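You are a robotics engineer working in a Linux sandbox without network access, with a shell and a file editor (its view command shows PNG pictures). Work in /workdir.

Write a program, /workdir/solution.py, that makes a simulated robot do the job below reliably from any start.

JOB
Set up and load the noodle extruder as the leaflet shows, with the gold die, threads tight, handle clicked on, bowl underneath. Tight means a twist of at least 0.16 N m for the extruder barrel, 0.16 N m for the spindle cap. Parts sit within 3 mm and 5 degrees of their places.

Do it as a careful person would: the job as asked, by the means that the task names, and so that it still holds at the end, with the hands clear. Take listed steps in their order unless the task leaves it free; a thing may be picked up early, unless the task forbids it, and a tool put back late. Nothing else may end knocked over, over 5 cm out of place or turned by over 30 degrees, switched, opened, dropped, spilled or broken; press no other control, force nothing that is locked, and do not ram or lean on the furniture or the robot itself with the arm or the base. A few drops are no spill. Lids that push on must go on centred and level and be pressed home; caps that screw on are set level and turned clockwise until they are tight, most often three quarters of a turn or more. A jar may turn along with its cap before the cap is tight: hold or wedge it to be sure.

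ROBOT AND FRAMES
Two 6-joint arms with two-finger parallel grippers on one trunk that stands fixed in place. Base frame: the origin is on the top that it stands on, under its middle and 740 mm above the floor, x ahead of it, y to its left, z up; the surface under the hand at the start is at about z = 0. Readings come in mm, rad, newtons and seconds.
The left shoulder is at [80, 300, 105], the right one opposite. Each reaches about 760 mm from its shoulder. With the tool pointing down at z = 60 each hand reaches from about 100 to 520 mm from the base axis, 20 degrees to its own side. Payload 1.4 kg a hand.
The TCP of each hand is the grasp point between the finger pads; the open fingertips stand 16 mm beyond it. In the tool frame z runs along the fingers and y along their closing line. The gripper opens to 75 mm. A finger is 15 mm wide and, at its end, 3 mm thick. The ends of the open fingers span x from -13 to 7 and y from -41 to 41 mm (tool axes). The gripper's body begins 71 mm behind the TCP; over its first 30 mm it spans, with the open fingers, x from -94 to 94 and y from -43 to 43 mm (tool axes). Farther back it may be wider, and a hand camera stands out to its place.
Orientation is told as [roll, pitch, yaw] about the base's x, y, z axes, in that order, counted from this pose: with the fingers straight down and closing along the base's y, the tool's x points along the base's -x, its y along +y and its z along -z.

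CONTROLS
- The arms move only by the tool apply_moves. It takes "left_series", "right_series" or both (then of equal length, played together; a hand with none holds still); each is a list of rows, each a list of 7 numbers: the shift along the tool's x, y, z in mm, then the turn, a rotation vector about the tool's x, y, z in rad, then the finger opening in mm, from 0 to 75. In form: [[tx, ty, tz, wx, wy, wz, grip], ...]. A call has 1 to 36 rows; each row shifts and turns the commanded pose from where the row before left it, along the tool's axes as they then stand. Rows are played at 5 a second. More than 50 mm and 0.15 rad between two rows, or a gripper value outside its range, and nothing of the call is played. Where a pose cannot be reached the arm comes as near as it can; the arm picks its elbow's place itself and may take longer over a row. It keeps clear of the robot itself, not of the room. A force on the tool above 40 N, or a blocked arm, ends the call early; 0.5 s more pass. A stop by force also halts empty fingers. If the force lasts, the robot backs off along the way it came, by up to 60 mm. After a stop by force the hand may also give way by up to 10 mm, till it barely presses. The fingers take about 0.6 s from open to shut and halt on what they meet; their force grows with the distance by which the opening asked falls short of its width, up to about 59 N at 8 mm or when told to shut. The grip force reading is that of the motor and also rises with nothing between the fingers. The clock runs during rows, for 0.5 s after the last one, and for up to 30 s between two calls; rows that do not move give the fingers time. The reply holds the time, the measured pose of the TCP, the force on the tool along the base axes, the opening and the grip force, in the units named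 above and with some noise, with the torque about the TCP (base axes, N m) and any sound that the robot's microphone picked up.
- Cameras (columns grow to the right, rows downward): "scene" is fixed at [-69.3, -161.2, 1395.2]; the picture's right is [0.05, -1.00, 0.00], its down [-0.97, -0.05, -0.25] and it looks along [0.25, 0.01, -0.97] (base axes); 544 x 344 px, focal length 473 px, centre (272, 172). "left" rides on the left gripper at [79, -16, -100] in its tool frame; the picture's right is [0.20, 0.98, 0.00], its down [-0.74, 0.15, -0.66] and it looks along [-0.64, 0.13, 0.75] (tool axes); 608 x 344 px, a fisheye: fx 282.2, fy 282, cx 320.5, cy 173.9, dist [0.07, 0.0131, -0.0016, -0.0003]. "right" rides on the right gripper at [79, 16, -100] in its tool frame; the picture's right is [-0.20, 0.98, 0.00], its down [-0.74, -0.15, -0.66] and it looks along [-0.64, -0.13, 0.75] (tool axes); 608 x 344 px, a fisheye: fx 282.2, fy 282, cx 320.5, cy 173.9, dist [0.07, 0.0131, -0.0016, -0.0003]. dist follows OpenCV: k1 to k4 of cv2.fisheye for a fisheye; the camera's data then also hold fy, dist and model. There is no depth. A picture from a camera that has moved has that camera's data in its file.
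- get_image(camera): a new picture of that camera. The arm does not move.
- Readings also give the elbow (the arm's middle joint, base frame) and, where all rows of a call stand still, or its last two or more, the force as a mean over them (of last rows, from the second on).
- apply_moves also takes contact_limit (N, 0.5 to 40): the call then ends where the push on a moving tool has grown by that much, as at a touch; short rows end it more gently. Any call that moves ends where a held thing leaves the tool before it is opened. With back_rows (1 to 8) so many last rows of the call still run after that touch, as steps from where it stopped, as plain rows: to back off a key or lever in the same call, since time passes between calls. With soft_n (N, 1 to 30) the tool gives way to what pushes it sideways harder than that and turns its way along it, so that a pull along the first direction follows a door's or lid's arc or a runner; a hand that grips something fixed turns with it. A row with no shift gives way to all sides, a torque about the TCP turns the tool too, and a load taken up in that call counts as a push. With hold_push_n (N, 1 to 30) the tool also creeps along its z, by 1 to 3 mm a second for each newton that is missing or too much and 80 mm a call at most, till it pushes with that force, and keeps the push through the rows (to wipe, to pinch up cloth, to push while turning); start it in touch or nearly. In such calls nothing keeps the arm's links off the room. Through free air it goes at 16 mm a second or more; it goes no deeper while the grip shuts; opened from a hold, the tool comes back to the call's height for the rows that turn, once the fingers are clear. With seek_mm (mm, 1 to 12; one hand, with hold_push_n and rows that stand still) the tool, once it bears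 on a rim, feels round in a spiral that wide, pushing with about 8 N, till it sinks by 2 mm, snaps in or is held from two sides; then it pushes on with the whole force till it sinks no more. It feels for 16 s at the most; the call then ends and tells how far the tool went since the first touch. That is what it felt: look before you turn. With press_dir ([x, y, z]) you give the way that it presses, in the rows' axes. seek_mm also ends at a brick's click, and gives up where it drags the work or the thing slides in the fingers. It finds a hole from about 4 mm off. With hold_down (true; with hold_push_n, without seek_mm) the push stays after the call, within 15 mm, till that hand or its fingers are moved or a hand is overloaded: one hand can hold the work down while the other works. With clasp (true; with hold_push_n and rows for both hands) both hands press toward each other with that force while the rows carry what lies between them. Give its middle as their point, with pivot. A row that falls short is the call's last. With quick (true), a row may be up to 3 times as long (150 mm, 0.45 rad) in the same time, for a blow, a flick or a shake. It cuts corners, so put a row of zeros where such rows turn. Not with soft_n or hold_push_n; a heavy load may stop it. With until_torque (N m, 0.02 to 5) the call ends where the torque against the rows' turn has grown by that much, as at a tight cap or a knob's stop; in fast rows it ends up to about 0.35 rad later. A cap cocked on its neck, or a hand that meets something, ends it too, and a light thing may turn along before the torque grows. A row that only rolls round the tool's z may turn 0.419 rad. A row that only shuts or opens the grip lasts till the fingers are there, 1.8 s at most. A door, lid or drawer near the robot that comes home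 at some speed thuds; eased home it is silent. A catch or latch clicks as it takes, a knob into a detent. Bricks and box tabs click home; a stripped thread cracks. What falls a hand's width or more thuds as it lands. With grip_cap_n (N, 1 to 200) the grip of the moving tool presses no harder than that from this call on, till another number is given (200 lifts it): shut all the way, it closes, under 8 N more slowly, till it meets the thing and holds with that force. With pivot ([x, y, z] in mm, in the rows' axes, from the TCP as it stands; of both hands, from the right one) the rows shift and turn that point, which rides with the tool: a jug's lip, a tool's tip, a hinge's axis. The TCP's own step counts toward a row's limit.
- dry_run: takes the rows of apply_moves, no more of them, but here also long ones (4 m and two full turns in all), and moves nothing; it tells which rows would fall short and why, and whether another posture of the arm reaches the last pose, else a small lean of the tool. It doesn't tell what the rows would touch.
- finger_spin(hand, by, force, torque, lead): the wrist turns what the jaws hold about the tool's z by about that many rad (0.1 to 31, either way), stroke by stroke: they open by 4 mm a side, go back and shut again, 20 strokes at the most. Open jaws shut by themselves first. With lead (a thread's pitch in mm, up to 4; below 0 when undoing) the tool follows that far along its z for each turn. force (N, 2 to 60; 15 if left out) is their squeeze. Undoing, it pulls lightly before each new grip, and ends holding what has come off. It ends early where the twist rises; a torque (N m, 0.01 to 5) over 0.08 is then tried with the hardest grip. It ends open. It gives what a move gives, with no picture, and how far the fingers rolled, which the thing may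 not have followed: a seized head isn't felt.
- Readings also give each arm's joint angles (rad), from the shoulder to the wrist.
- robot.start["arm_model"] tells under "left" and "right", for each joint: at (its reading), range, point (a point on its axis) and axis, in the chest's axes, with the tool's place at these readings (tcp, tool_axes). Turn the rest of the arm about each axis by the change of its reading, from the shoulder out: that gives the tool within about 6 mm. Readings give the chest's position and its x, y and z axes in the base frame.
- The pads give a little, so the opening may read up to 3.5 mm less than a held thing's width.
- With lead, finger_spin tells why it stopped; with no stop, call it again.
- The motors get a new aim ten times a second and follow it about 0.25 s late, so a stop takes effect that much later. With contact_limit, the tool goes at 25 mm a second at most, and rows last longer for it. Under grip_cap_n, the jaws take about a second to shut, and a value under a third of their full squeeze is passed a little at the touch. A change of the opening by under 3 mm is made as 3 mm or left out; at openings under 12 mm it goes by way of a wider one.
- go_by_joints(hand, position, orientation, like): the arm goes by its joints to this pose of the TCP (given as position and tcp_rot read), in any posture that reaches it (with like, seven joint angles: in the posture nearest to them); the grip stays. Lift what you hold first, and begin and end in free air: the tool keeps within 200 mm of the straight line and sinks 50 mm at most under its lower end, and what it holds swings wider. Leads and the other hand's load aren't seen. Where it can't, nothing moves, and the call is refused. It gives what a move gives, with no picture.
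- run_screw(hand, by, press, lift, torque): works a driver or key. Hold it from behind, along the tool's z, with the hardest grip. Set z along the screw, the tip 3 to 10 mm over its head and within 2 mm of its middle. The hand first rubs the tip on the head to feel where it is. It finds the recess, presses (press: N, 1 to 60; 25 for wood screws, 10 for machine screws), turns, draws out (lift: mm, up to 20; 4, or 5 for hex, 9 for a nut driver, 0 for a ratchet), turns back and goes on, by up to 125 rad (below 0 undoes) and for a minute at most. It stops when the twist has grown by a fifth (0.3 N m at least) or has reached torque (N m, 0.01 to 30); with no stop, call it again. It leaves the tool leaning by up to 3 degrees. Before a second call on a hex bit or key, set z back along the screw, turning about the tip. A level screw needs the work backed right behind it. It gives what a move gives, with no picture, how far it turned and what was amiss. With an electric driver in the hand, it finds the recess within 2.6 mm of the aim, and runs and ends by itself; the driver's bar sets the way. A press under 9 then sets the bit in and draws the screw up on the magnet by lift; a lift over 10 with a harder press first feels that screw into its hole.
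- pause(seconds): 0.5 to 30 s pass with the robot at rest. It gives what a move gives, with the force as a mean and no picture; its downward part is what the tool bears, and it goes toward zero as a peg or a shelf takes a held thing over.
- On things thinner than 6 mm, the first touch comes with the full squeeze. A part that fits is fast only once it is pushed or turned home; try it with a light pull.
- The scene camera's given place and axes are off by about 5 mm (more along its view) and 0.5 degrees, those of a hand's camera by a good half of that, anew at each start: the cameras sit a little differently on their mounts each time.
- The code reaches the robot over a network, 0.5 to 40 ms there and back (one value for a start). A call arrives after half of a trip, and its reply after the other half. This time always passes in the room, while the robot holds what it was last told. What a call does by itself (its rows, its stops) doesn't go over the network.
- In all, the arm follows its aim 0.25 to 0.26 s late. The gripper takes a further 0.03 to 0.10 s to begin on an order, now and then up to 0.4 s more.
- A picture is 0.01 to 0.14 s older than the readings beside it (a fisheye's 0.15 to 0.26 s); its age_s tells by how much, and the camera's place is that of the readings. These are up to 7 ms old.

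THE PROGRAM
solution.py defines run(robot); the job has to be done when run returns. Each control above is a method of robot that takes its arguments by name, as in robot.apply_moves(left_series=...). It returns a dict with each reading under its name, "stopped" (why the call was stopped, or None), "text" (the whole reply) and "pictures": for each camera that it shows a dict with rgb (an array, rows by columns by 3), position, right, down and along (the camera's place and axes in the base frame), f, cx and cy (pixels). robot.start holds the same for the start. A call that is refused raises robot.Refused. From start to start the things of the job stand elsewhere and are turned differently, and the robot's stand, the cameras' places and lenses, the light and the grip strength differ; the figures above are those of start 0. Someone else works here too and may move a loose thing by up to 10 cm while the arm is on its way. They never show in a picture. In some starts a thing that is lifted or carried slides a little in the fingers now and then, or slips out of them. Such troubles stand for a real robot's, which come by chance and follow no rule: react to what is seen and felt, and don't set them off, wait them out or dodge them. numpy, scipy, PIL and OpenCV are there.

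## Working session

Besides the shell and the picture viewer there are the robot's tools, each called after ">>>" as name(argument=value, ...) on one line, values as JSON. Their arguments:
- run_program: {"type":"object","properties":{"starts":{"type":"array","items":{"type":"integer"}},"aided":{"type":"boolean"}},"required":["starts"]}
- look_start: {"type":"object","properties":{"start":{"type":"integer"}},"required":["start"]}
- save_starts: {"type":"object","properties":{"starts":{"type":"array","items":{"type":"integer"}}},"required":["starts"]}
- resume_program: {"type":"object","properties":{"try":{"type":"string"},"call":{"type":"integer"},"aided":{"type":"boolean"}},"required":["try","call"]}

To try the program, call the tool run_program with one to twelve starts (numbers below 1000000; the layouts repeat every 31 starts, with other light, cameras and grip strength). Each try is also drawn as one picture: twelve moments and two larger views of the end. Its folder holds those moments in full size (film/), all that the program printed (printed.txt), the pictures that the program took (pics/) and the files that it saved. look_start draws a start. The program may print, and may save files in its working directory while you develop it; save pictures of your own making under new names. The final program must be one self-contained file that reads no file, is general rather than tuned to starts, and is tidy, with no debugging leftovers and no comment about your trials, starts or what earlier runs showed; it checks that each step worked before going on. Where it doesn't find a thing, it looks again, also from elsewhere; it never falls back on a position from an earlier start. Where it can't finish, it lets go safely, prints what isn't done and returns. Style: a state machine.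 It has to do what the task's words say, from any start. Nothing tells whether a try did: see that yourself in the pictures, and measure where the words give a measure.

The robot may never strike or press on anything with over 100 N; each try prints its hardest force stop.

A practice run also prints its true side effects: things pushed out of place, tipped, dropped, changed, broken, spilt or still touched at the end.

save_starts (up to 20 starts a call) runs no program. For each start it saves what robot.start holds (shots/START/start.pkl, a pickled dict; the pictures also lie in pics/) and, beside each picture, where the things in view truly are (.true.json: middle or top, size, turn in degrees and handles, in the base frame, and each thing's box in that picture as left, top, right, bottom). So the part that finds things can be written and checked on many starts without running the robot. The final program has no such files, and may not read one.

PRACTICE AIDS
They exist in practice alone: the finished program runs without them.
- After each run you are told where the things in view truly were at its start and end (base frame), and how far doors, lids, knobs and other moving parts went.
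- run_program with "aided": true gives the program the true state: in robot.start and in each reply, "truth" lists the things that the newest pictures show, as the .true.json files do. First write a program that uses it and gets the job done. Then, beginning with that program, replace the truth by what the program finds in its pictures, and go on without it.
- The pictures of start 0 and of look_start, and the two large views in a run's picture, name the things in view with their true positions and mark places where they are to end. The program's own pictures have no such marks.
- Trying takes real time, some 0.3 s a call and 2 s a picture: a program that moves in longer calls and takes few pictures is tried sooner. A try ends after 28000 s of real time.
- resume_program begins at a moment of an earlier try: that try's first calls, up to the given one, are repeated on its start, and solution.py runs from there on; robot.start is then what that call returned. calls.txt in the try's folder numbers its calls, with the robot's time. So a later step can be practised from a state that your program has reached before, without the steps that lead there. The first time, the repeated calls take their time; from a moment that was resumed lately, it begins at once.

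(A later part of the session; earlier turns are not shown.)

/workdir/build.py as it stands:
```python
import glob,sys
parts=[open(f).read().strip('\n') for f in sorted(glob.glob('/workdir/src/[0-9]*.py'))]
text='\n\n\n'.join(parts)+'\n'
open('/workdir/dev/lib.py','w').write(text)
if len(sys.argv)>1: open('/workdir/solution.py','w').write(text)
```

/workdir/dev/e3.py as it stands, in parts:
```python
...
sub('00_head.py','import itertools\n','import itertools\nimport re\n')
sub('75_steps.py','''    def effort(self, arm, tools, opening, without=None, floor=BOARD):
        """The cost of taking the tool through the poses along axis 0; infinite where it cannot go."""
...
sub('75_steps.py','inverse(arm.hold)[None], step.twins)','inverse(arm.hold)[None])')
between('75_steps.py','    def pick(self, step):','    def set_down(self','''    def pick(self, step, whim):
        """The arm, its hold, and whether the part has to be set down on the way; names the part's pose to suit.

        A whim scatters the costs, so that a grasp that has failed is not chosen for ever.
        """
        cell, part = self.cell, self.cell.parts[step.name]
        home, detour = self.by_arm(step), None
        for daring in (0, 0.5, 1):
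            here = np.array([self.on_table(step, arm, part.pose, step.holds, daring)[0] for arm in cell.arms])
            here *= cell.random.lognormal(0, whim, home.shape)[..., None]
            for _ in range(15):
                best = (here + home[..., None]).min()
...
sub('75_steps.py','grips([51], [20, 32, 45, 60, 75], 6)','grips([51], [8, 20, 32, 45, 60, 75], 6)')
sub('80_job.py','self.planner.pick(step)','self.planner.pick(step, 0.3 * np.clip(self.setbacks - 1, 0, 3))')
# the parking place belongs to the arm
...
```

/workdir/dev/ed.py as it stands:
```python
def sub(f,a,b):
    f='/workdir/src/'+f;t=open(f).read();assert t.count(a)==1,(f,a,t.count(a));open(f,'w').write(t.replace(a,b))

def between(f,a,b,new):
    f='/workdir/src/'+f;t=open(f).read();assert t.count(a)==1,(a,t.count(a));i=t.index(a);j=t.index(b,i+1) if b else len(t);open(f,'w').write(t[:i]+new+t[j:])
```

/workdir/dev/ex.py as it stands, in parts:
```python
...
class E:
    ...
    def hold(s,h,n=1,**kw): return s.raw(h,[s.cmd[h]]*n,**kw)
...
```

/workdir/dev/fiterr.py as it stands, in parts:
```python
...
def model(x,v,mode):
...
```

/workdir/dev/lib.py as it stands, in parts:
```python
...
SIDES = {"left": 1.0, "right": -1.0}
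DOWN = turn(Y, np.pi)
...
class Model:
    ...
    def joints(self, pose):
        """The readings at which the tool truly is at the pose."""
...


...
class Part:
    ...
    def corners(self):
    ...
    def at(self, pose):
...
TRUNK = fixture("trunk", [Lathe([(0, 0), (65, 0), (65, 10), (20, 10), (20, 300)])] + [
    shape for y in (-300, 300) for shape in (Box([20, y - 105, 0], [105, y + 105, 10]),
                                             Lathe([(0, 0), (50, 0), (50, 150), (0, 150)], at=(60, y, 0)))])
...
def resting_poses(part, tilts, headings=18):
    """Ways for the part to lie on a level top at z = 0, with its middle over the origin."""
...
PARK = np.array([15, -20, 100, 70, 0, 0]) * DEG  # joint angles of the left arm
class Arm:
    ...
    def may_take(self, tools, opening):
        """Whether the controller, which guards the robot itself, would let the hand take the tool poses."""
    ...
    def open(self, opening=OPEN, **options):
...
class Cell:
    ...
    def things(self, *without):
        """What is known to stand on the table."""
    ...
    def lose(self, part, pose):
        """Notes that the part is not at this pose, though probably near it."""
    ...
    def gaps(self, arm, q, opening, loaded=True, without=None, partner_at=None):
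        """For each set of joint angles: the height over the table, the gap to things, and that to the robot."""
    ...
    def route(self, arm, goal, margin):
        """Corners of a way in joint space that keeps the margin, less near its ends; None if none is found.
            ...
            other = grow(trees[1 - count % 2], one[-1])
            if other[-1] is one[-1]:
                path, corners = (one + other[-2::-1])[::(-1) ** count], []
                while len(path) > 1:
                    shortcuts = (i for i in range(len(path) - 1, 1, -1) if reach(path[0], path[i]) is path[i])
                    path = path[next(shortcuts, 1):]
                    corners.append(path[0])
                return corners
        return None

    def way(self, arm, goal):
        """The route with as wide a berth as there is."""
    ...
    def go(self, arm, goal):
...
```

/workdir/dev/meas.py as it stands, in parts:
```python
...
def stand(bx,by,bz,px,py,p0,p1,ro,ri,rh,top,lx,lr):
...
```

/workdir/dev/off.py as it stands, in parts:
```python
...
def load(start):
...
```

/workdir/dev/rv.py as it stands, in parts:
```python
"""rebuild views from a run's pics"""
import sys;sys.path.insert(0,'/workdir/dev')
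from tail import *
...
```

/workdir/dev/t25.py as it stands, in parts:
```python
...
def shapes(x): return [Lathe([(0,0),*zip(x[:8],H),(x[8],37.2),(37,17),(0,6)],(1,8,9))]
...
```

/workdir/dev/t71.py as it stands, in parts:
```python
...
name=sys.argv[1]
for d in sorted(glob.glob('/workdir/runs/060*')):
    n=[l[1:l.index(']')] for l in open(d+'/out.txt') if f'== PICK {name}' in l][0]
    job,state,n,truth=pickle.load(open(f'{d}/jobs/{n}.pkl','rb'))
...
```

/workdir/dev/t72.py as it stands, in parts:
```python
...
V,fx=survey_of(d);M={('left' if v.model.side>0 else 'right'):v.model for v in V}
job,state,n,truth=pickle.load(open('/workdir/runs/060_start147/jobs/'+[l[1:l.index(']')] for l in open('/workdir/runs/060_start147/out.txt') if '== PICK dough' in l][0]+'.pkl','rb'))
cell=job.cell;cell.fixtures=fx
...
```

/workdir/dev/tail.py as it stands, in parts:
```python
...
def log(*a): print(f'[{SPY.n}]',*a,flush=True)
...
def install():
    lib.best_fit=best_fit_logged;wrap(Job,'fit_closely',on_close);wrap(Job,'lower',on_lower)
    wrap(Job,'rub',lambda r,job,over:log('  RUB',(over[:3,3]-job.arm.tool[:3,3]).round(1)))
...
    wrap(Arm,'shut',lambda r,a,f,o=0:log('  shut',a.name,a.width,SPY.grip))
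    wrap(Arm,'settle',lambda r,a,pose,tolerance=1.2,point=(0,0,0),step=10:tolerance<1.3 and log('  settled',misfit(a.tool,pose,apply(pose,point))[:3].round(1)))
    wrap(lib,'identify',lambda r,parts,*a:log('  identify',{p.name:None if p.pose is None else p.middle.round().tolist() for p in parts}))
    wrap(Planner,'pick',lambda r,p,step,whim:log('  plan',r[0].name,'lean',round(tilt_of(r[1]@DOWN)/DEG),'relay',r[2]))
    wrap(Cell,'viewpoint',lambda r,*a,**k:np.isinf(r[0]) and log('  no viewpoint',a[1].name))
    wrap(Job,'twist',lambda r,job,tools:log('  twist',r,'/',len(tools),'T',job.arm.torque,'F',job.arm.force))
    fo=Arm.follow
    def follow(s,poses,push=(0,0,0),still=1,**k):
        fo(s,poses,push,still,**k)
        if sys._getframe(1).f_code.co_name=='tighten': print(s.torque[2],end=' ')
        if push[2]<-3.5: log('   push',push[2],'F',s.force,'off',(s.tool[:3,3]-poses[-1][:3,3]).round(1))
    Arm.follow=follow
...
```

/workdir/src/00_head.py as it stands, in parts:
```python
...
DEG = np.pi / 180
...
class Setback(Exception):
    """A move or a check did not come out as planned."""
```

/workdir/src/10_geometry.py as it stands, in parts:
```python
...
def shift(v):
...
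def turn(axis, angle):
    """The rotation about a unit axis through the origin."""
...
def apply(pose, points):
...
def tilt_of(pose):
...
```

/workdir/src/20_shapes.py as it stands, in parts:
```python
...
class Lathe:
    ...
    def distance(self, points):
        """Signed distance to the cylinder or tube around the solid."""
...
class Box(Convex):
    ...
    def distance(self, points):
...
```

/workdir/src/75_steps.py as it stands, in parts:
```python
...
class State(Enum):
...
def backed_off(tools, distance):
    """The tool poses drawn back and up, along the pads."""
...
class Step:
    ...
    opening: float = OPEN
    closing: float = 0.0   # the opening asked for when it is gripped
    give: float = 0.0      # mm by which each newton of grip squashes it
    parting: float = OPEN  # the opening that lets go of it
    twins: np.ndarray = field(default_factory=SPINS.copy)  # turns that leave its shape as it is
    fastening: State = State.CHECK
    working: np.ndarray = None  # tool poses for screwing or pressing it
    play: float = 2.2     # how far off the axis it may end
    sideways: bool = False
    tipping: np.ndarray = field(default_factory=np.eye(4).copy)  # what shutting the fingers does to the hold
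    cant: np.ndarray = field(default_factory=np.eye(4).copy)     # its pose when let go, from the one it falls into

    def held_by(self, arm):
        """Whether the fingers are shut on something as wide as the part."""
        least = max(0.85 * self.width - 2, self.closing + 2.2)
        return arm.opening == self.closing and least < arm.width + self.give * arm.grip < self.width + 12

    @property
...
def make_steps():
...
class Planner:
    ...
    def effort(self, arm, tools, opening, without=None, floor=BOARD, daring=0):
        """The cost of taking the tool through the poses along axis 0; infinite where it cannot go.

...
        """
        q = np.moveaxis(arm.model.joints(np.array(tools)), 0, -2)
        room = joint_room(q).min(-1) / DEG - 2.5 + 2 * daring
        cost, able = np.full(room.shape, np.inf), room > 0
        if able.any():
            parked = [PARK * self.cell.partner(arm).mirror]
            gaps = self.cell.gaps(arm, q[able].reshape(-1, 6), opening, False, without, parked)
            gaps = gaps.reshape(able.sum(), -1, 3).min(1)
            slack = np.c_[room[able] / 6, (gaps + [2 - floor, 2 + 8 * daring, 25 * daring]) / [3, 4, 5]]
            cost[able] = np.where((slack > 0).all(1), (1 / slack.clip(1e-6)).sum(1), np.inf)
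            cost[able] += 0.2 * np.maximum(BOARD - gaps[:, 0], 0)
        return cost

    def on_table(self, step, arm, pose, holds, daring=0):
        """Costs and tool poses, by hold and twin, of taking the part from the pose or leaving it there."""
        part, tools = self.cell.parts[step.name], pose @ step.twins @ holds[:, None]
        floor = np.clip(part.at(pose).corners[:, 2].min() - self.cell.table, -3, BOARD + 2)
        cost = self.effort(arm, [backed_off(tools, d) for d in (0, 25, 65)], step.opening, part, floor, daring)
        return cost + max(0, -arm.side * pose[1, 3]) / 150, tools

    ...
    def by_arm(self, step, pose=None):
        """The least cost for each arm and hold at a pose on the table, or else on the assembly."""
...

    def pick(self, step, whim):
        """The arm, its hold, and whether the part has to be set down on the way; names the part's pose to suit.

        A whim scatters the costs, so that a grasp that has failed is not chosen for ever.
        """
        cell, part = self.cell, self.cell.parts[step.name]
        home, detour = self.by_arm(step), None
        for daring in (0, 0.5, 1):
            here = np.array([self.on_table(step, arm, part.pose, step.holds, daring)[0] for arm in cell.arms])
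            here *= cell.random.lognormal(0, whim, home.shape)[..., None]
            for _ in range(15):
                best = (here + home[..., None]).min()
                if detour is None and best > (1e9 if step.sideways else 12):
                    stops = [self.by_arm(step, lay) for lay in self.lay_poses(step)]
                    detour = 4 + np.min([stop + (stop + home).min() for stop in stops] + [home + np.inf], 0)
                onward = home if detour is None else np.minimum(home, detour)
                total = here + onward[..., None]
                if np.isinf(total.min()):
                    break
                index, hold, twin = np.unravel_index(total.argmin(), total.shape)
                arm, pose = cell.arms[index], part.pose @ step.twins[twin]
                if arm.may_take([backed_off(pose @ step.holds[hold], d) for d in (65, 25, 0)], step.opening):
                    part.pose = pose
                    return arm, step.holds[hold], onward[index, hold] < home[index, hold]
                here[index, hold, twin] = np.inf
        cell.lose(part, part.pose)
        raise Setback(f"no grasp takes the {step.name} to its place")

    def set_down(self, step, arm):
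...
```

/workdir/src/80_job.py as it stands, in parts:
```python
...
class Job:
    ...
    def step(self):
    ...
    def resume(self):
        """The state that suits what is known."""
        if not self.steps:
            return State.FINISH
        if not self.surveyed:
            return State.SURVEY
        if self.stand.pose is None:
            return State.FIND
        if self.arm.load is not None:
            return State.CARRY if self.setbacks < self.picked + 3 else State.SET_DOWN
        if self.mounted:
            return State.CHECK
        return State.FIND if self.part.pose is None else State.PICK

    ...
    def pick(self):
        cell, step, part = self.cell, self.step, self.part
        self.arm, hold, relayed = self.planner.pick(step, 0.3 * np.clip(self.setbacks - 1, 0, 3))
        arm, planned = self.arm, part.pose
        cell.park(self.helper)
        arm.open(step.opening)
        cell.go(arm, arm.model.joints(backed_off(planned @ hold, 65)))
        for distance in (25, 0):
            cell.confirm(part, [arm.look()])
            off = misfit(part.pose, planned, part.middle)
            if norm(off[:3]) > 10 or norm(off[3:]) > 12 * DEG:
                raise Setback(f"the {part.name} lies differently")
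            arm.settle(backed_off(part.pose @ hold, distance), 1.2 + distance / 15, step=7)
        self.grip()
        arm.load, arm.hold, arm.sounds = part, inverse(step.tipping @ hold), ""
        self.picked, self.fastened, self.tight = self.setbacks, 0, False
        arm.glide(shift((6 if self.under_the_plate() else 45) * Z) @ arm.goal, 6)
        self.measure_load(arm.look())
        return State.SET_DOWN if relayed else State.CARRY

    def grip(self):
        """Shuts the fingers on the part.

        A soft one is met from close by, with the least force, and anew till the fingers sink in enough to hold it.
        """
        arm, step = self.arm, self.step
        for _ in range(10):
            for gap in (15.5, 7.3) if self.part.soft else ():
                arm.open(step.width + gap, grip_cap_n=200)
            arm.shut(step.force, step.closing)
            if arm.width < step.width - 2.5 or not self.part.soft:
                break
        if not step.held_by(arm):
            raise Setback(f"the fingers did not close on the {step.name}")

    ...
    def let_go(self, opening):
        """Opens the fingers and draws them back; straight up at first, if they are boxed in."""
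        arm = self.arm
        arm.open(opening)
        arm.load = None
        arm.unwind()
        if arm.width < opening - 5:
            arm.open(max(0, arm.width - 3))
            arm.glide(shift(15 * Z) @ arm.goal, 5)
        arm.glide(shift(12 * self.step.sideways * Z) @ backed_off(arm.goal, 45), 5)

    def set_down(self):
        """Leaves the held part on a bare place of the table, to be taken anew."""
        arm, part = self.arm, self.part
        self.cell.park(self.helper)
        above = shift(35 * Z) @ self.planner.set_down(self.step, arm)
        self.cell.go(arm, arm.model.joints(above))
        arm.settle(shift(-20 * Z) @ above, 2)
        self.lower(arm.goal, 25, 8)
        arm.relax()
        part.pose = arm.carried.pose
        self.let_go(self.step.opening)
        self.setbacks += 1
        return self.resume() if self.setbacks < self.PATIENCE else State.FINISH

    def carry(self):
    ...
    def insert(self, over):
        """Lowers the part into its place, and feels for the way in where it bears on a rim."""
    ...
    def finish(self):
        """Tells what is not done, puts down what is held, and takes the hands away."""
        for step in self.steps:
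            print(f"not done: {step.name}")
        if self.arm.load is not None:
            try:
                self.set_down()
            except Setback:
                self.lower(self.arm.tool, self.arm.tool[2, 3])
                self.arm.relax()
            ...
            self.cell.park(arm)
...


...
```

```bash
cd /workdir/dev; python3 - <<'E'
from ed import *
sub('75_steps.py','''    def held_by(self, arm):''','''    def __post_init__(self):
        self.tries = np.zeros((len(SIDES), len(self.holds)))  # how often each arm has set out for each hold

    def opened(self, daring):
        """The opening with which the part is approached; with daring (0 to 1) it is hardly wider than the part."""
        return self.opening + daring * min(0, self.width + 9 - self.opening)

    def held_by(self, arm):''')
sub('75_steps.py','''2 + 8 * daring''','''2 + 2 * daring''')
sub('75_steps.py','''        With daring (0 to 1) it may come nearer to the ends of the joints and to the robot itself, and brush things.''','''        With daring (0 to 1) it may come nearer to the ends of the joints, to things and to the robot itself.''')
sub('75_steps.py','''        cost = self.effort(arm, [backed_off(tools, d) for d in (0, 25, 65)], step.opening, part, floor, daring)
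''','''        approach = [backed_off(tools, distance) for distance in np.linspace(0, 65, 6)]
        cost = self.effort(arm, approach, step.opened(daring), part, floor, daring)
''')
between('75_steps.py','''    def pick(self, step, whim):''','''            for _ in range(15):''','''    def pick(self, step):
        """The arm, its hold and opening, and whether the part has to be set down on the way.

        Holds that have been tried before count as dearer. The part's pose is replaced by the twin that suits the hold.
        """
        cell, part = self.cell, self.cell.parts[step.name]
        home, detour = self.by_arm(step), None
        for daring in (0, 0.5, 1):
            here = np.array([self.on_table(step, arm, part.pose, step.holds, daring)[0] for arm in cell.arms])
            here += step.tries[..., None] ** 3
''')
sub('75_steps.py','''                if arm.may_take([backed_off(pose @ step.holds[hold], d) for d in (65, 25, 0)], step.opening):
                    part.pose = pose
                    return arm, step.holds[hold], onward[index, hold] < home[index, hold]
''','''                if arm.may_take([backed_off(pose @ step.holds[hold], d) for d in (65, 25, 0)], step.opened(daring)):
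                    part.pose = pose
                    step.tries[index, hold] += 1
                    return arm, step.holds[hold], step.opened(daring), onward[index, hold] < home[index, hold]
''')
sub('80_job.py','''        self.arm, hold, relayed = self.planner.pick(step, 0.3 * np.clip(self.setbacks - 1, 0, 3))
''','''        self.arm, hold, opening, relayed = self.planner.pick(step)
''')
sub('80_job.py','''        arm.open(step.opening)
        cell.go(arm, arm.model.joints(backed_off(planned''','''        arm.open(opening)
        cell.go(arm, arm.model.joints(backed_off(planned''')
sub('../dev/tail.py',"lambda r,p,step,whim:log('  plan',r[0].name,'lean',round(tilt_of(r[1]@DOWN)/DEG),'relay',r[2])","lambda r,p,step:log('  plan',r[0].name,'lean',round(tilt_of(r[1]@DOWN)/DEG),'open',r[2],'relay',r[3])")
E
cd ..; python3 build.py; cat > dev/t73.py <<'E'
"""tight spots: part slid till nearly in touch with another thing"""
import sys;sys.path.insert(0,'/workdir/dev')
from rv import *
rng=np.random.default_rng(0);R=[]
name=sys.argv[1];TIL={'cap':[111],'barrel':[95],'dough':[0,90]}.get(name,[0]);F=[]
for d in sorted(glob.glob('/workdir/runs/060*')):
    n=[l[1:l.index(']')] for l in open(d+'/out.txt') if f'== PICK {name}' in l]
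    if not n: continue
    job,state,n,truth=pickle.load(open(f'{d}/jobs/{n[0]}.pkl','rb'))
    fresh={s.name:s for s in make_steps()};step=fresh[name];cell=job.cell;cap=cell.parts[name]
    L=cell.fixtures[0];b=L.shapes[0];lo,hi=b.corners.min(0),b.corners.max(0);lo[2]=-170;L.shapes=[Box(lo,hi)]
    obst=[*cell.things(cap),TRUNK];start=cap.middle*[1,1,0];k=0;z0=cap.corners[:,2].min()
    for it in range(300):
        if k>=8: break
        a=rng.uniform(0,2*np.pi);u=np.array([np.cos(a),np.sin(a),0]);p0=start+rng.normal(0,20,3)*[1,1,0]
        lay=turn(Z,rng.uniform(0,6.3))@resting_poses(cap,[rng.choice(TIL)],1)[0]
        hit=None
        for s in range(0,200,2):
            pose=shift(p0+s*u+z0*Z)@lay;c=cap.at(pose).corners
            if name=='handle': c=np.vstack([c,apply(pose,np.outer(np.linspace(-50,50,11),X)+[0,7,12]),apply(pose,np.outer(np.linspace(-50,50,11),X)+[0,-7,12])])
            g=[o.distance(c).min() for o in obst]
            if min(g)<0: hit=obst[np.argmin(g)].name;break
        if hit is None or s==0: continue
        k+=1;gap=rng.uniform(2,8);cap.pose=shift(-gap*u)@pose
        ok=lambda dd:any(np.isfinite(job.planner.on_table(step,a,cap.pose,step.holds,dd)[0].min()) for a in cell.arms)
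        r=[ok(0)];r.append(r[-1] or ok(.5));r.append(r[-1] or ok(1))
        R.append((hit,r))
print(name,*[(h,len(A),A.mean(0).round(2).tolist()) for h in set(h for h,_ in R) for A in [np.array([r for x,r in R if x==h])]],sep='\n  ')
E
(for p in "gold die" barrel dough piston; do python3 dev/t73.py "$p"; done > /tmp/a.txt &  for p in cap handle bowl; do python3 dev/t73.py "$p"; done > /tmp/b.txt; wait); cat /tmp/a.txt /tmp/b.txt
```

```text
gold die
  ('cap', 12, [1.0, 1.0, 1.0])
  ('slotted die', 13, [1.0, 1.0, 1.0])
  ('leaflet', 16, [1.0, 1.0, 1.0])
  ('stand', 4, [1.0, 1.0, 1.0])
  ('trunk', 6, [0.5, 1.0, 1.0])
  ('barrel', 13, [1.0, 1.0, 1.0])
barrel
  ('trunk', 30, [0.93, 0.93, 1.0])
  ('slotted die', 8, [1.0, 1.0, 1.0])
  ('stand', 14, [0.93, 0.93, 1.0])
  ('leaflet', 6, [0.67, 0.83, 1.0])
  ('cap', 6, [1.0, 1.0, 1.0])
dough
  ('stand', 21, [0.95, 1.0, 1.0])
  ('handle', 10, [0.9, 1.0, 1.0])
  ('bowl', 2, [0.5, 0.5, 1.0])
  ('trunk', 12, [0.5, 0.92, 1.0])
  ('piston', 11, [1.0, 1.0, 1.0])
  ('leaflet', 8, [0.88, 1.0, 1.0])
piston
  ('trunk', 19, [0.84, 1.0, 1.0])
  ('stand', 10, [1.0, 1.0, 1.0])
  ('handle', 25, [1.0, 1.0, 1.0])
  ('leaflet', 8, [1.0, 1.0, 1.0])
  ('bowl', 2, [1.0, 1.0, 1.0])
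cap
  ('slotted die', 21, [1.0, 1.0, 1.0])
  ('trunk', 15, [0.6, 0.73, 0.87])
  ('stand', 18, [0.94, 1.0, 1.0])
  ('leaflet', 10, [1.0, 1.0, 1.0])
handle
  ('trunk', 6, [0.17, 0.67, 0.67])
  ('bowl', 28, [0.54, 0.71, 0.71])
  ('leaflet', 15, [0.8, 0.87, 1.0])
  ('stand', 7, [0.86, 1.0, 1.0])
bowl
  ('trunk', 34, [0.71, 0.76, 0.85])
  ('leaflet', 22, [1.0, 1.0, 1.0])
```

```bash
cd /workdir; cat > dev/t74.py <<'E'
import sys;sys.path.insert(0,'/workdir/dev')
from rv import *
d='/workdir/runs/060_start154'
n=[l[1:l.index(']')] for l in open(d+'/out.txt') if '== PICK handle' in l]
job,state,n,truth=pickle.load(open(f'{d}/jobs/{n[0]}.pkl','rb'))
step={s.name:s for s in make_steps()}['handle'];cell=job.cell;h=cell.parts['handle'];b=cell.parts['bowl']
print(h.pose.round(2))
z=cell.table+8;b.pose=shift([295,-447,z])
for gap in (67,64,70,75):
  h.pose=shift([291,-447+gap,z])@turn(Z,-1*DEG)
  for dd in (0,.5,1): print(gap,dd,job.planner.on_table(step,cell.arms[1],h.pose,step.holds,dd)[0].min(1).round(1))
E
python3 dev/t74.py
```

```text
[[   1.     -0.01    0.02  251.05]
 [   0.01    1.     -0.   -347.45]
 [  -0.02    0.      1.      4.43]
 [   0.      0.      0.      1.  ]]
67 0 [inf inf inf inf inf inf inf inf inf inf inf inf inf inf]
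67 0.5 [inf inf inf inf inf inf inf inf inf inf inf inf inf inf]
67 1 [inf inf inf inf inf inf inf inf inf inf inf inf inf inf]
64 0 [inf inf inf inf inf inf inf inf inf inf inf inf inf inf]
64 0.5 [inf inf inf inf inf inf inf inf inf inf inf inf inf inf]
64 1 [inf inf inf inf inf inf inf inf inf inf inf inf inf inf]
70 0 [inf inf inf inf inf inf inf inf inf inf inf inf inf inf]
70 0.5 [inf inf inf inf inf inf inf inf inf inf inf inf inf inf]
70 1 [inf inf inf inf inf inf inf inf inf inf 19. inf inf inf]
75 0 [inf inf inf inf inf inf inf inf inf inf inf inf inf inf]
75 0.5 [inf inf inf inf inf inf inf inf inf inf inf inf inf inf]
75 1 [ 5.4  7.2  3.3 10.8  2.4  inf  2.2  inf  2.2  inf  inf  inf  inf  inf]
```

```bash
cd /workdir/dev; python3 - <<'E'
from ed import *
sub('75_steps.py','''    sideways: bool = False
''','''    sideways: bool = False  # whether it goes in from the side, under the stand's plate
    aside: bool = False   # whether it is only to be moved out of the way for now
''')
sub('75_steps.py','''        """The arm, its hold and opening, and whether the part has to be set down on the way.
''','''        """The arm, its hold and opening, and whether the part has to be set down on the way; None if nothing will do.
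''')
sub('75_steps.py','''        cell.lose(part, part.pose)
        raise Setback(f"no grasp takes the {step.name} to its place")
''','''        return None
''')
sub('80_job.py','''        self.arm, hold, opening, relayed = self.planner.pick(step)
''','''        plan = self.planner.pick(step)
        if plan is None:
            return self.make_room()
        self.arm, hold, opening, relayed = plan
''')
sub('80_job.py','''        return State.SET_DOWN if relayed else State.CARRY
''','''        return State.SET_DOWN if relayed or step.aside else State.CARRY

    def make_room(self):
        """Has a later part moved aside that crowds the present one, or else has the present one looked at anew."""
        part = self.part
        for step in self.steps[1:] if not self.step.aside and self.setbacks % 2 else ():
            other = self.cell.parts[step.name]
            if other.pose is not None and other.distance(part.middle) < part.radius + 40:
                self.steps.insert(0, replace(step, aside=True))
                return State.PICK
        self.cell.lose(part, part.pose)
        raise Setback(f"no grasp takes the {part.name} to its place")
''')
sub('80_job.py','''            return State.CARRY if self.setbacks < self.picked + 3 else State.SET_DOWN
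''','''            return State.SET_DOWN if self.step.aside or self.setbacks >= self.picked + 3 else State.CARRY
''')
sub('80_job.py','''        self.let_go(self.step.opening)
        self.setbacks += 1
''','''        self.let_go(self.step.opening)
        self.steps = self.steps[self.step.aside:]
        self.setbacks += 1
''')
sub('80_job.py','''        for step in self.steps:
            print(f"not done: {step.name}")
''','''        for name in dict.fromkeys(step.name for step in self.steps if not step.aside):
            print(f"not done: {name}")
''')
E
grep -n "not done" -B3 -A3 ../src/80_job.py
```

```text
493-        return self.resume()
494-
495-    def finish(self):
496:        """Tells what is not done, puts down what is held, and takes the hands away."""
497-        for name in dict.fromkeys(step.name for step in self.steps if not step.aside):
498:            print(f"not done: {name}")
499-        if self.arm.load is not None:
500-            try:
501-                self.set_down()
```

```bash
cd /workdir/dev; python3 - <<'E'
from ed import *
sub('80_job.py','''        for name in dict.fromkeys(step.name for step in self.steps if not step.aside):
            print(f"not done: {name}")
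''','''        for step in self.steps:
            if not step.aside:
                print(f"not done: {step.name}")
''')
between('80_job.py','''    def make_room(self):''','''    def grip(self):''','''    def make_room(self):
        """Where no grasp is free: has the part looked at anew, and then a later part moved aside that crowds it."""
        cell, part = self.cell, self.part
        if part in cell.whereabouts and not self.step.aside:
            for step in self.steps[1:]:
                other = cell.parts[step.name]
                if other.pose is not None and other.distance(part.middle) < part.radius + 40:
                    self.steps.insert(0, replace(step, aside=True))
                    return State.PICK
        cell.lose(part, part.pose)
        raise Setback(f"no grasp takes the {part.name} to its place")

''')
E
cd ..; python3 build.py; cat > dev/t75.py <<'E'
import sys;sys.path.insert(0,'/workdir/dev')
from rv import *
job=pickle.load(open('/tmp/j222.pkl','rb'));cell=job.cell;P=cell.parts
P['dough'].pose=None
steps={s.name:s for s in make_steps()}
for k in('dough','piston','cap','handle'): cell.stand.shapes.append(P[k].at(shift(steps[k].seat*Z)@turn(Z,np.pi/2)))
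step=steps['bowl'];b=P['bowl'];b.pose=cell.stand.pose@shift([1,2,15])
for a in cell.arms: a.q=PARK*a.mirror;a.opening=23;a.load=None
step.opening=23
home=job.planner.by_arm(step);print(home)
for a in cell.arms:
    c,T=job.planner.on_table(step,a,b.pose,step.holds);print(a.name,c.round(1))
    if np.isinf(c.min()): continue
    for k in np.argsort(c.ravel())[:3]:
        t=T.reshape(-1,4,4)[k];g=a.model.joints(backed_off(t,65));t0=time.time()
        print(c.ravel()[k],(g/DEG).round(),cell.gaps(a,g[None],23).round(),[cell.route(a,g,m) is not None for m in (70,40,20,12)],round(time.time()-t0,1))
E
python3 dev/t75.py
```

```text
[[ inf  inf]
 [0.86  inf]]
left [[inf inf inf inf inf inf inf inf inf inf inf inf inf inf inf inf inf inf inf inf inf inf inf inf inf inf inf inf inf inf inf inf inf inf inf inf]
 [inf inf inf inf inf inf inf inf inf inf inf inf inf inf inf inf inf inf inf inf inf inf inf inf inf inf inf inf inf inf inf inf inf inf inf inf]]
right [[inf inf inf inf inf inf inf inf inf inf inf inf inf inf inf inf inf inf inf inf inf inf inf inf inf inf inf 9.9 2.9 inf inf inf inf inf inf inf]
 [inf inf inf inf inf inf inf inf inf inf inf inf inf inf inf inf inf inf inf inf inf inf inf inf inf inf inf inf inf inf inf inf inf inf inf inf]]
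2.9238052367490237 [51. 43. 59. 45. 37.  6.] [[79. 29. 83.]] [True, True, True, True] 0.3
9.88303917030116 [51. 33. 76. 31. 31. -5.] [[79. 26. 96.]] [True, True, True, True] 0.3
numpy/linalg/_linalg.py:2431: RuntimeWarning: invalid value encountered in det
  r = _umath_linalg.det(a, signature=signature)
Traceback (most recent call last):
  File "/workdir/dev/t75.py", line 16, in <module>
    print(c.ravel()[k],(g/DEG).round(),cell.gaps(a,g[None],23).round(),[cell.route(a,g,m) is not None for m in (70,40,20,12)],round(time.time()-t0,1))
                                                                        ~~~~~~~~~~^^^^^^^
  File "/workdir/dev/lib.py", line 1242, in route
    trees, detours = ([[arm.q]], [[goal]]), self.detours(arm, ends)
                                            ~~~~~~~~~~~~^^^^^^^^^^^
  File "/workdir/dev/lib.py", line 1212, in detours
    q = np.vstack([arm.model.joints(shift(offsets) @ tools[0] @ spin(share * rotvec(inverse(tools[0]) @ tools[1]))),
                                                                             ~~~~~~^^^^^^^^^^^^^^^^^^^^^^^^^^^^^^
  File "/workdir/dev/lib.py", line 73, in rotvec
    return Rotation.from_matrix(pose[..., :3, :3]).as_rotvec()
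           ~~~~~~~~~~~~~~~~~~~~^^^^^^^^^^^^^^^^^^^
  File "scipy/spatial/transform/_rotation.pyx", line 1159, in scipy.spatial.transform._rotation.Rotation.from_matrix
numpy.linalg.LinAlgError: SVD did not converge
```

```bash
cd /workdir; ls; ls runs | tail -5; wc -l src/*; cat dev/go.sh; cat dev/tail.py
```

```text
build.py
dev
pics
runs
shots
solution.py
src
start0
view
061_start220
061_start221
061_start222
061_start223
061_start224
    33 src/00_head.py
    74 src/10_geometry.py
   109 src/20_shapes.py
   105 src/30_kinematics.py
   264 src/40_calibration.py
    89 src/50_parts.py
   252 src/55_vision.py
   181 src/60_arm.py
   194 src/70_cell.py
   216 src/75_steps.py
   516 src/80_job.py
  2033 total
#!/bin/bash
# go.sh [jobfile|-] [until-expression]
cd /workdir; python3 build.py
R=None; [ -n "$1" ] && [ "$1" != - ] && R="'/workdir/runs/$1.pkl'"
cat > solution.py <<F
import sys;sys.path.insert(0,'/workdir/dev')
from tail import drive,State
def run(robot): drive(robot,$R,lambda job,state:${2:-job.setbacks>2})
F
"""Development wrapper: logs, keeps views and job states."""
import re,sys,os,time,pickle,glob,traceback,io
os.environ['OMP_NUM_THREADS']=os.environ['OPENBLAS_NUM_THREADS']='1'
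sys.path.insert(0,'/workdir/dev')
import lib
from lib import *
cv2.setNumThreads(1);np.set_printoptions(precision=2,suppress=True,linewidth=200)
NAMES={'stand':'noodle extruder stand','gold die':'round hole die','slotted die':'slotted die','barrel':'extruder barrel','dough':'buckwheat dough roll','piston':'extruder piston','cap':'spindle cap','handle':'spindle handle','bowl':'blue noodle bowl'}
SPY=None
def the_spy(): return SPY
class Spy:
    def __init__(s,r): s.r=r;s.start=r.start;s.Refused=r.Refused;s.n=0;s.truth={};s.t=0;s.fmax=0;s.lines=set()
    def __reduce__(s): return the_spy,()
    def call(s,name,k):
        s.n+=1
        try: r=getattr(s.r,name)(**k)
        except s.Refused as e: log('  REFUSED',name,e);raise
        for l in r['text'].split('\n'):
            key=re.sub(r'[-\d.]+','',l)
            if key not in s.lines and len(s.lines)<150: s.lines.add(key);not l.startswith(('left_','right_','chest','time','taken')) and 'joints allow' not in l and log('  TEXT',l[:300])
        s.t=r.get('time',s.t)
        for t in r.get('truth') or []:
            old=s.truth.get(t['name'])
            if old and t['centre'][2]>0 and t['name'] not in s.own and norm(np.array(old['centre'])-t['centre'])>3: log('  TRUTH moved',t['name'],old['centre'],'->',t['centre'],old.get('yaw'),t.get('yaw'))
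            s.truth[t['name']]=t
        s.grip=(r.get('left_grip_force'),r.get('right_grip_force'))
        if r.get('stopped'): log('  STOP',r['stopped'],r['left_torque'],r['right_torque'])
        if 'heard' in r['text']: log('  heard',r['text'].partition('heard')[2].partition('\n')[0])
        return r
    own=()
    def get_image(s,**k): return s.call('get_image',k)
    def apply_moves(s,**k): return s.call('apply_moves',k)
    def dry_run(s,**k):
        r=s.r.dry_run(**k);s.n+=1;"in reach" in r["text"] or log("  DRY",r["text"][:110]);return r
    def go_by_joints(s,**k): return s.call('go_by_joints',k)
def log(*a): print(f'[{SPY.n}]',*a,flush=True)
def slim(v):
    v=copy(v)
    for k in('lab','tint','free'): v.__dict__.pop(k,0)
    v.grains={};return v
def true_offset(name):
    a,b=SPY.truth.get(NAMES[name]),SPY.truth.get(NAMES['stand'])
    if not(a and b): return ''
    S=shift(b['centre'])@turn(Z,b['yaw']*DEG)@shift([0,5,-46.5]);return f"true c {apply(inverse(S),a['centre']).round(1)} tilt {a['tilt']}"
MID={'gold die':11,'barrel':39,'dough':31,'piston':12,'cap':46,'handle':11,'bowl':18.5}
def wrap(obj,name,after):
    f=getattr(obj,name)
    def g(*a,**k):
        r=f(*a,**k);after(r,*a,**k);return r
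    setattr(obj,name,g)
COUNT=[0];FITS=[]
def keep(parts,views,blockers):
    COUNT[0]+=1;pickle.dump(([replace(p,shapes=list(p.shapes)) for p in parts],[slim(v) for v in views],blockers),open(f'fits/{COUNT[0]}.pkl','wb'));return COUNT[0]
def best_fit_logged(options,spreads,views,slacks,blockers,f=lib.best_fit):
    before=[p.pose for p in options[0]];r=f(options,spreads,views,slacks,blockers)
    log(f'  fit#{keep(r[1],views,blockers)} n{len(options)}',*(f'{p.name} {s:.2f} d{misfit(p.pose,b,p.middle)[:3].round(1)} r{norm(misfit(p.pose,b,p.middle)[3:])/DEG:.1f}' for s,p,b in zip(*r,before)));return r
def on_close(r,job,stand,part,views,blockers):
    o=inverse(r)@part.pose
    log(f'  CLOSE#{keep([stand.at(r),part],views,blockers)} {part.name} c {apply(o,MID[part.name]*Z).round(1)} tilt {tilt_of(o)/DEG:.1f}',true_offset(part.name),'eyes',*[apply(inverse(r),v.eye).round().astype(int) for v in views])
def on_lower(r,job,tool,depth,*a):
    log(f'  lower {r:.1f}/{depth:.1f} off',misfit(job.arm.tool,tool,tool[:3,3])[:2].round(1),'F',job.arm.force)
def install():
    lib.best_fit=best_fit_logged;wrap(Job,'fit_closely',on_close);wrap(Job,'lower',on_lower)
    wrap(Job,'rub',lambda r,job,over:log('  RUB',(over[:3,3]-job.arm.tool[:3,3]).round(1)))
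    wrap(Arm,'open',lambda r,a,o=OPEN,**k:abs(a.width-o)>3 and log('  OPEN',o,a.width))
    wrap(Arm,'shut',lambda r,a,f,o=0:log('  shut',a.name,a.width,SPY.grip))
    wrap(Arm,'settle',lambda r,a,pose,tolerance=1.2,point=(0,0,0),step=10:tolerance<1.3 and log('  settled',misfit(a.tool,pose,apply(pose,point))[:3].round(1)))
    wrap(lib,'identify',lambda r,parts,*a:log('  identify',{p.name:None if p.pose is None else p.middle.round().tolist() for p in parts}))
    wrap(Planner,'pick',lambda r,p,step:log('  plan',r[0].name,'lean',round(tilt_of(r[1]@DOWN)/DEG),'open',r[2],'relay',r[3]))
    wrap(Cell,'viewpoint',lambda r,*a,**k:np.isinf(r[0]) and log('  no viewpoint',a[1].name))
    wrap(Job,'twist',lambda r,job,tools:log('  twist',r,'/',len(tools),'T',job.arm.torque,'F',job.arm.force))
    fo=Arm.follow
    def follow(s,poses,push=(0,0,0),still=1,**k):
        fo(s,poses,push,still,**k)
        if sys._getframe(1).f_code.co_name=='tighten': print(s.torque[2],end=' ')
        if push[2]<-3.5: log('   push',push[2],'F',s.force,'off',(s.tool[:3,3]-poses[-1][:3,3]).round(1))
    Arm.follow=follow
def upgrade(job,robot):
    for k,v in dict(way=0,picked=0).items(): job.__dict__.setdefault(k,v)
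    for a in job.cell.arms:
        a.__dict__.setdefault('grip',10)
        if not hasattr(a,'drift'):
            a.drift,a.friction,a.heading=np.zeros(6),np.array([.3,.3,.3,.4,.4,.4])*DEG,np.zeros(6)
            a.probe=[v for v in pickle.load(open(os.path.dirname(RESUME[0])+'/../survey_views.pkl','rb')) if v.model.side==a.side][0];a.probe.model=a.model
RESUME=[None]
def drive(robot,resume=None,until=None,prepare=None):
    global SPY
    sys.stdout=open('out.txt','w');SPY=Spy(robot);install();os.makedirs('fits',exist_ok=True);os.makedirs('jobs',exist_ok=True)
    if resume:
        RESUME[0]=resume
        job,state,SPY.n,SPY.truth=pickle.load(open(resume,'rb'));fresh={s.name:s for s in make_steps()};job.steps=[fresh[s.name] for s in job.steps];[job.cell.parts[k].__dict__.update({a:b for a,b in p.__dict__.items() if a!='pose'}) for k,p in make_parts().items() if k!='stand'];upgrade(job,robot)
    else: job,state=Job(SPY),State.SURVEY
    if prepare: state=prepare(job,state) or state
    t0=time.time();import cProfile;pr=cProfile.Profile();pr.enable()
    try:
        while state is not State.END:
            name=job.steps[0].name if job.steps else ''
            SPY.own=(NAMES.get(name),)
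            log(f'== {state.name} {name} t={SPY.t:.0f} real={time.time()-t0:.0f} cpu={time.process_time():.0f}')
            if job.surveyed:
                if job.views: pickle.dump([slim(v) for v in job.views],open('survey_views.pkl','wb'));job.views=[]
                [setattr(a,'probe',slim(a.probe)) for a in job.cell.arms];pickle.dump((job,state,SPY.n,SPY.truth),open(f'jobs/{SPY.n}.pkl','wb'))
            if until and until(job,state): break
            state=job.advance(state)
    except Exception: traceback.print_exc(file=sys.stdout)
    pr.disable();pr.dump_stats('prof')
    log('END',[s.name for s in job.steps],f't={SPY.t:.0f} real={time.time()-t0:.0f}')

def surveyed_job(robot):
    """the pickled job after the survey of an earlier run on this start"""
    for f in sorted(glob.glob('/workdir/runs/0[4-9]*/jobs/11[5-9].pkl'),reverse=True):
        d=f.split('/jobs')[0]
        a=cv2.imread(d+'/pics/000_left.png')
        if a is not None and np.abs(a[...,::-1].astype(float)-robot.start['pictures']['left']['rgb']).mean()<2: return f
def restart(job):
    for a in job.cell.arms:
        a.read(SPY.start);a.take_over();a.travel([PARK*a.mirror])
```

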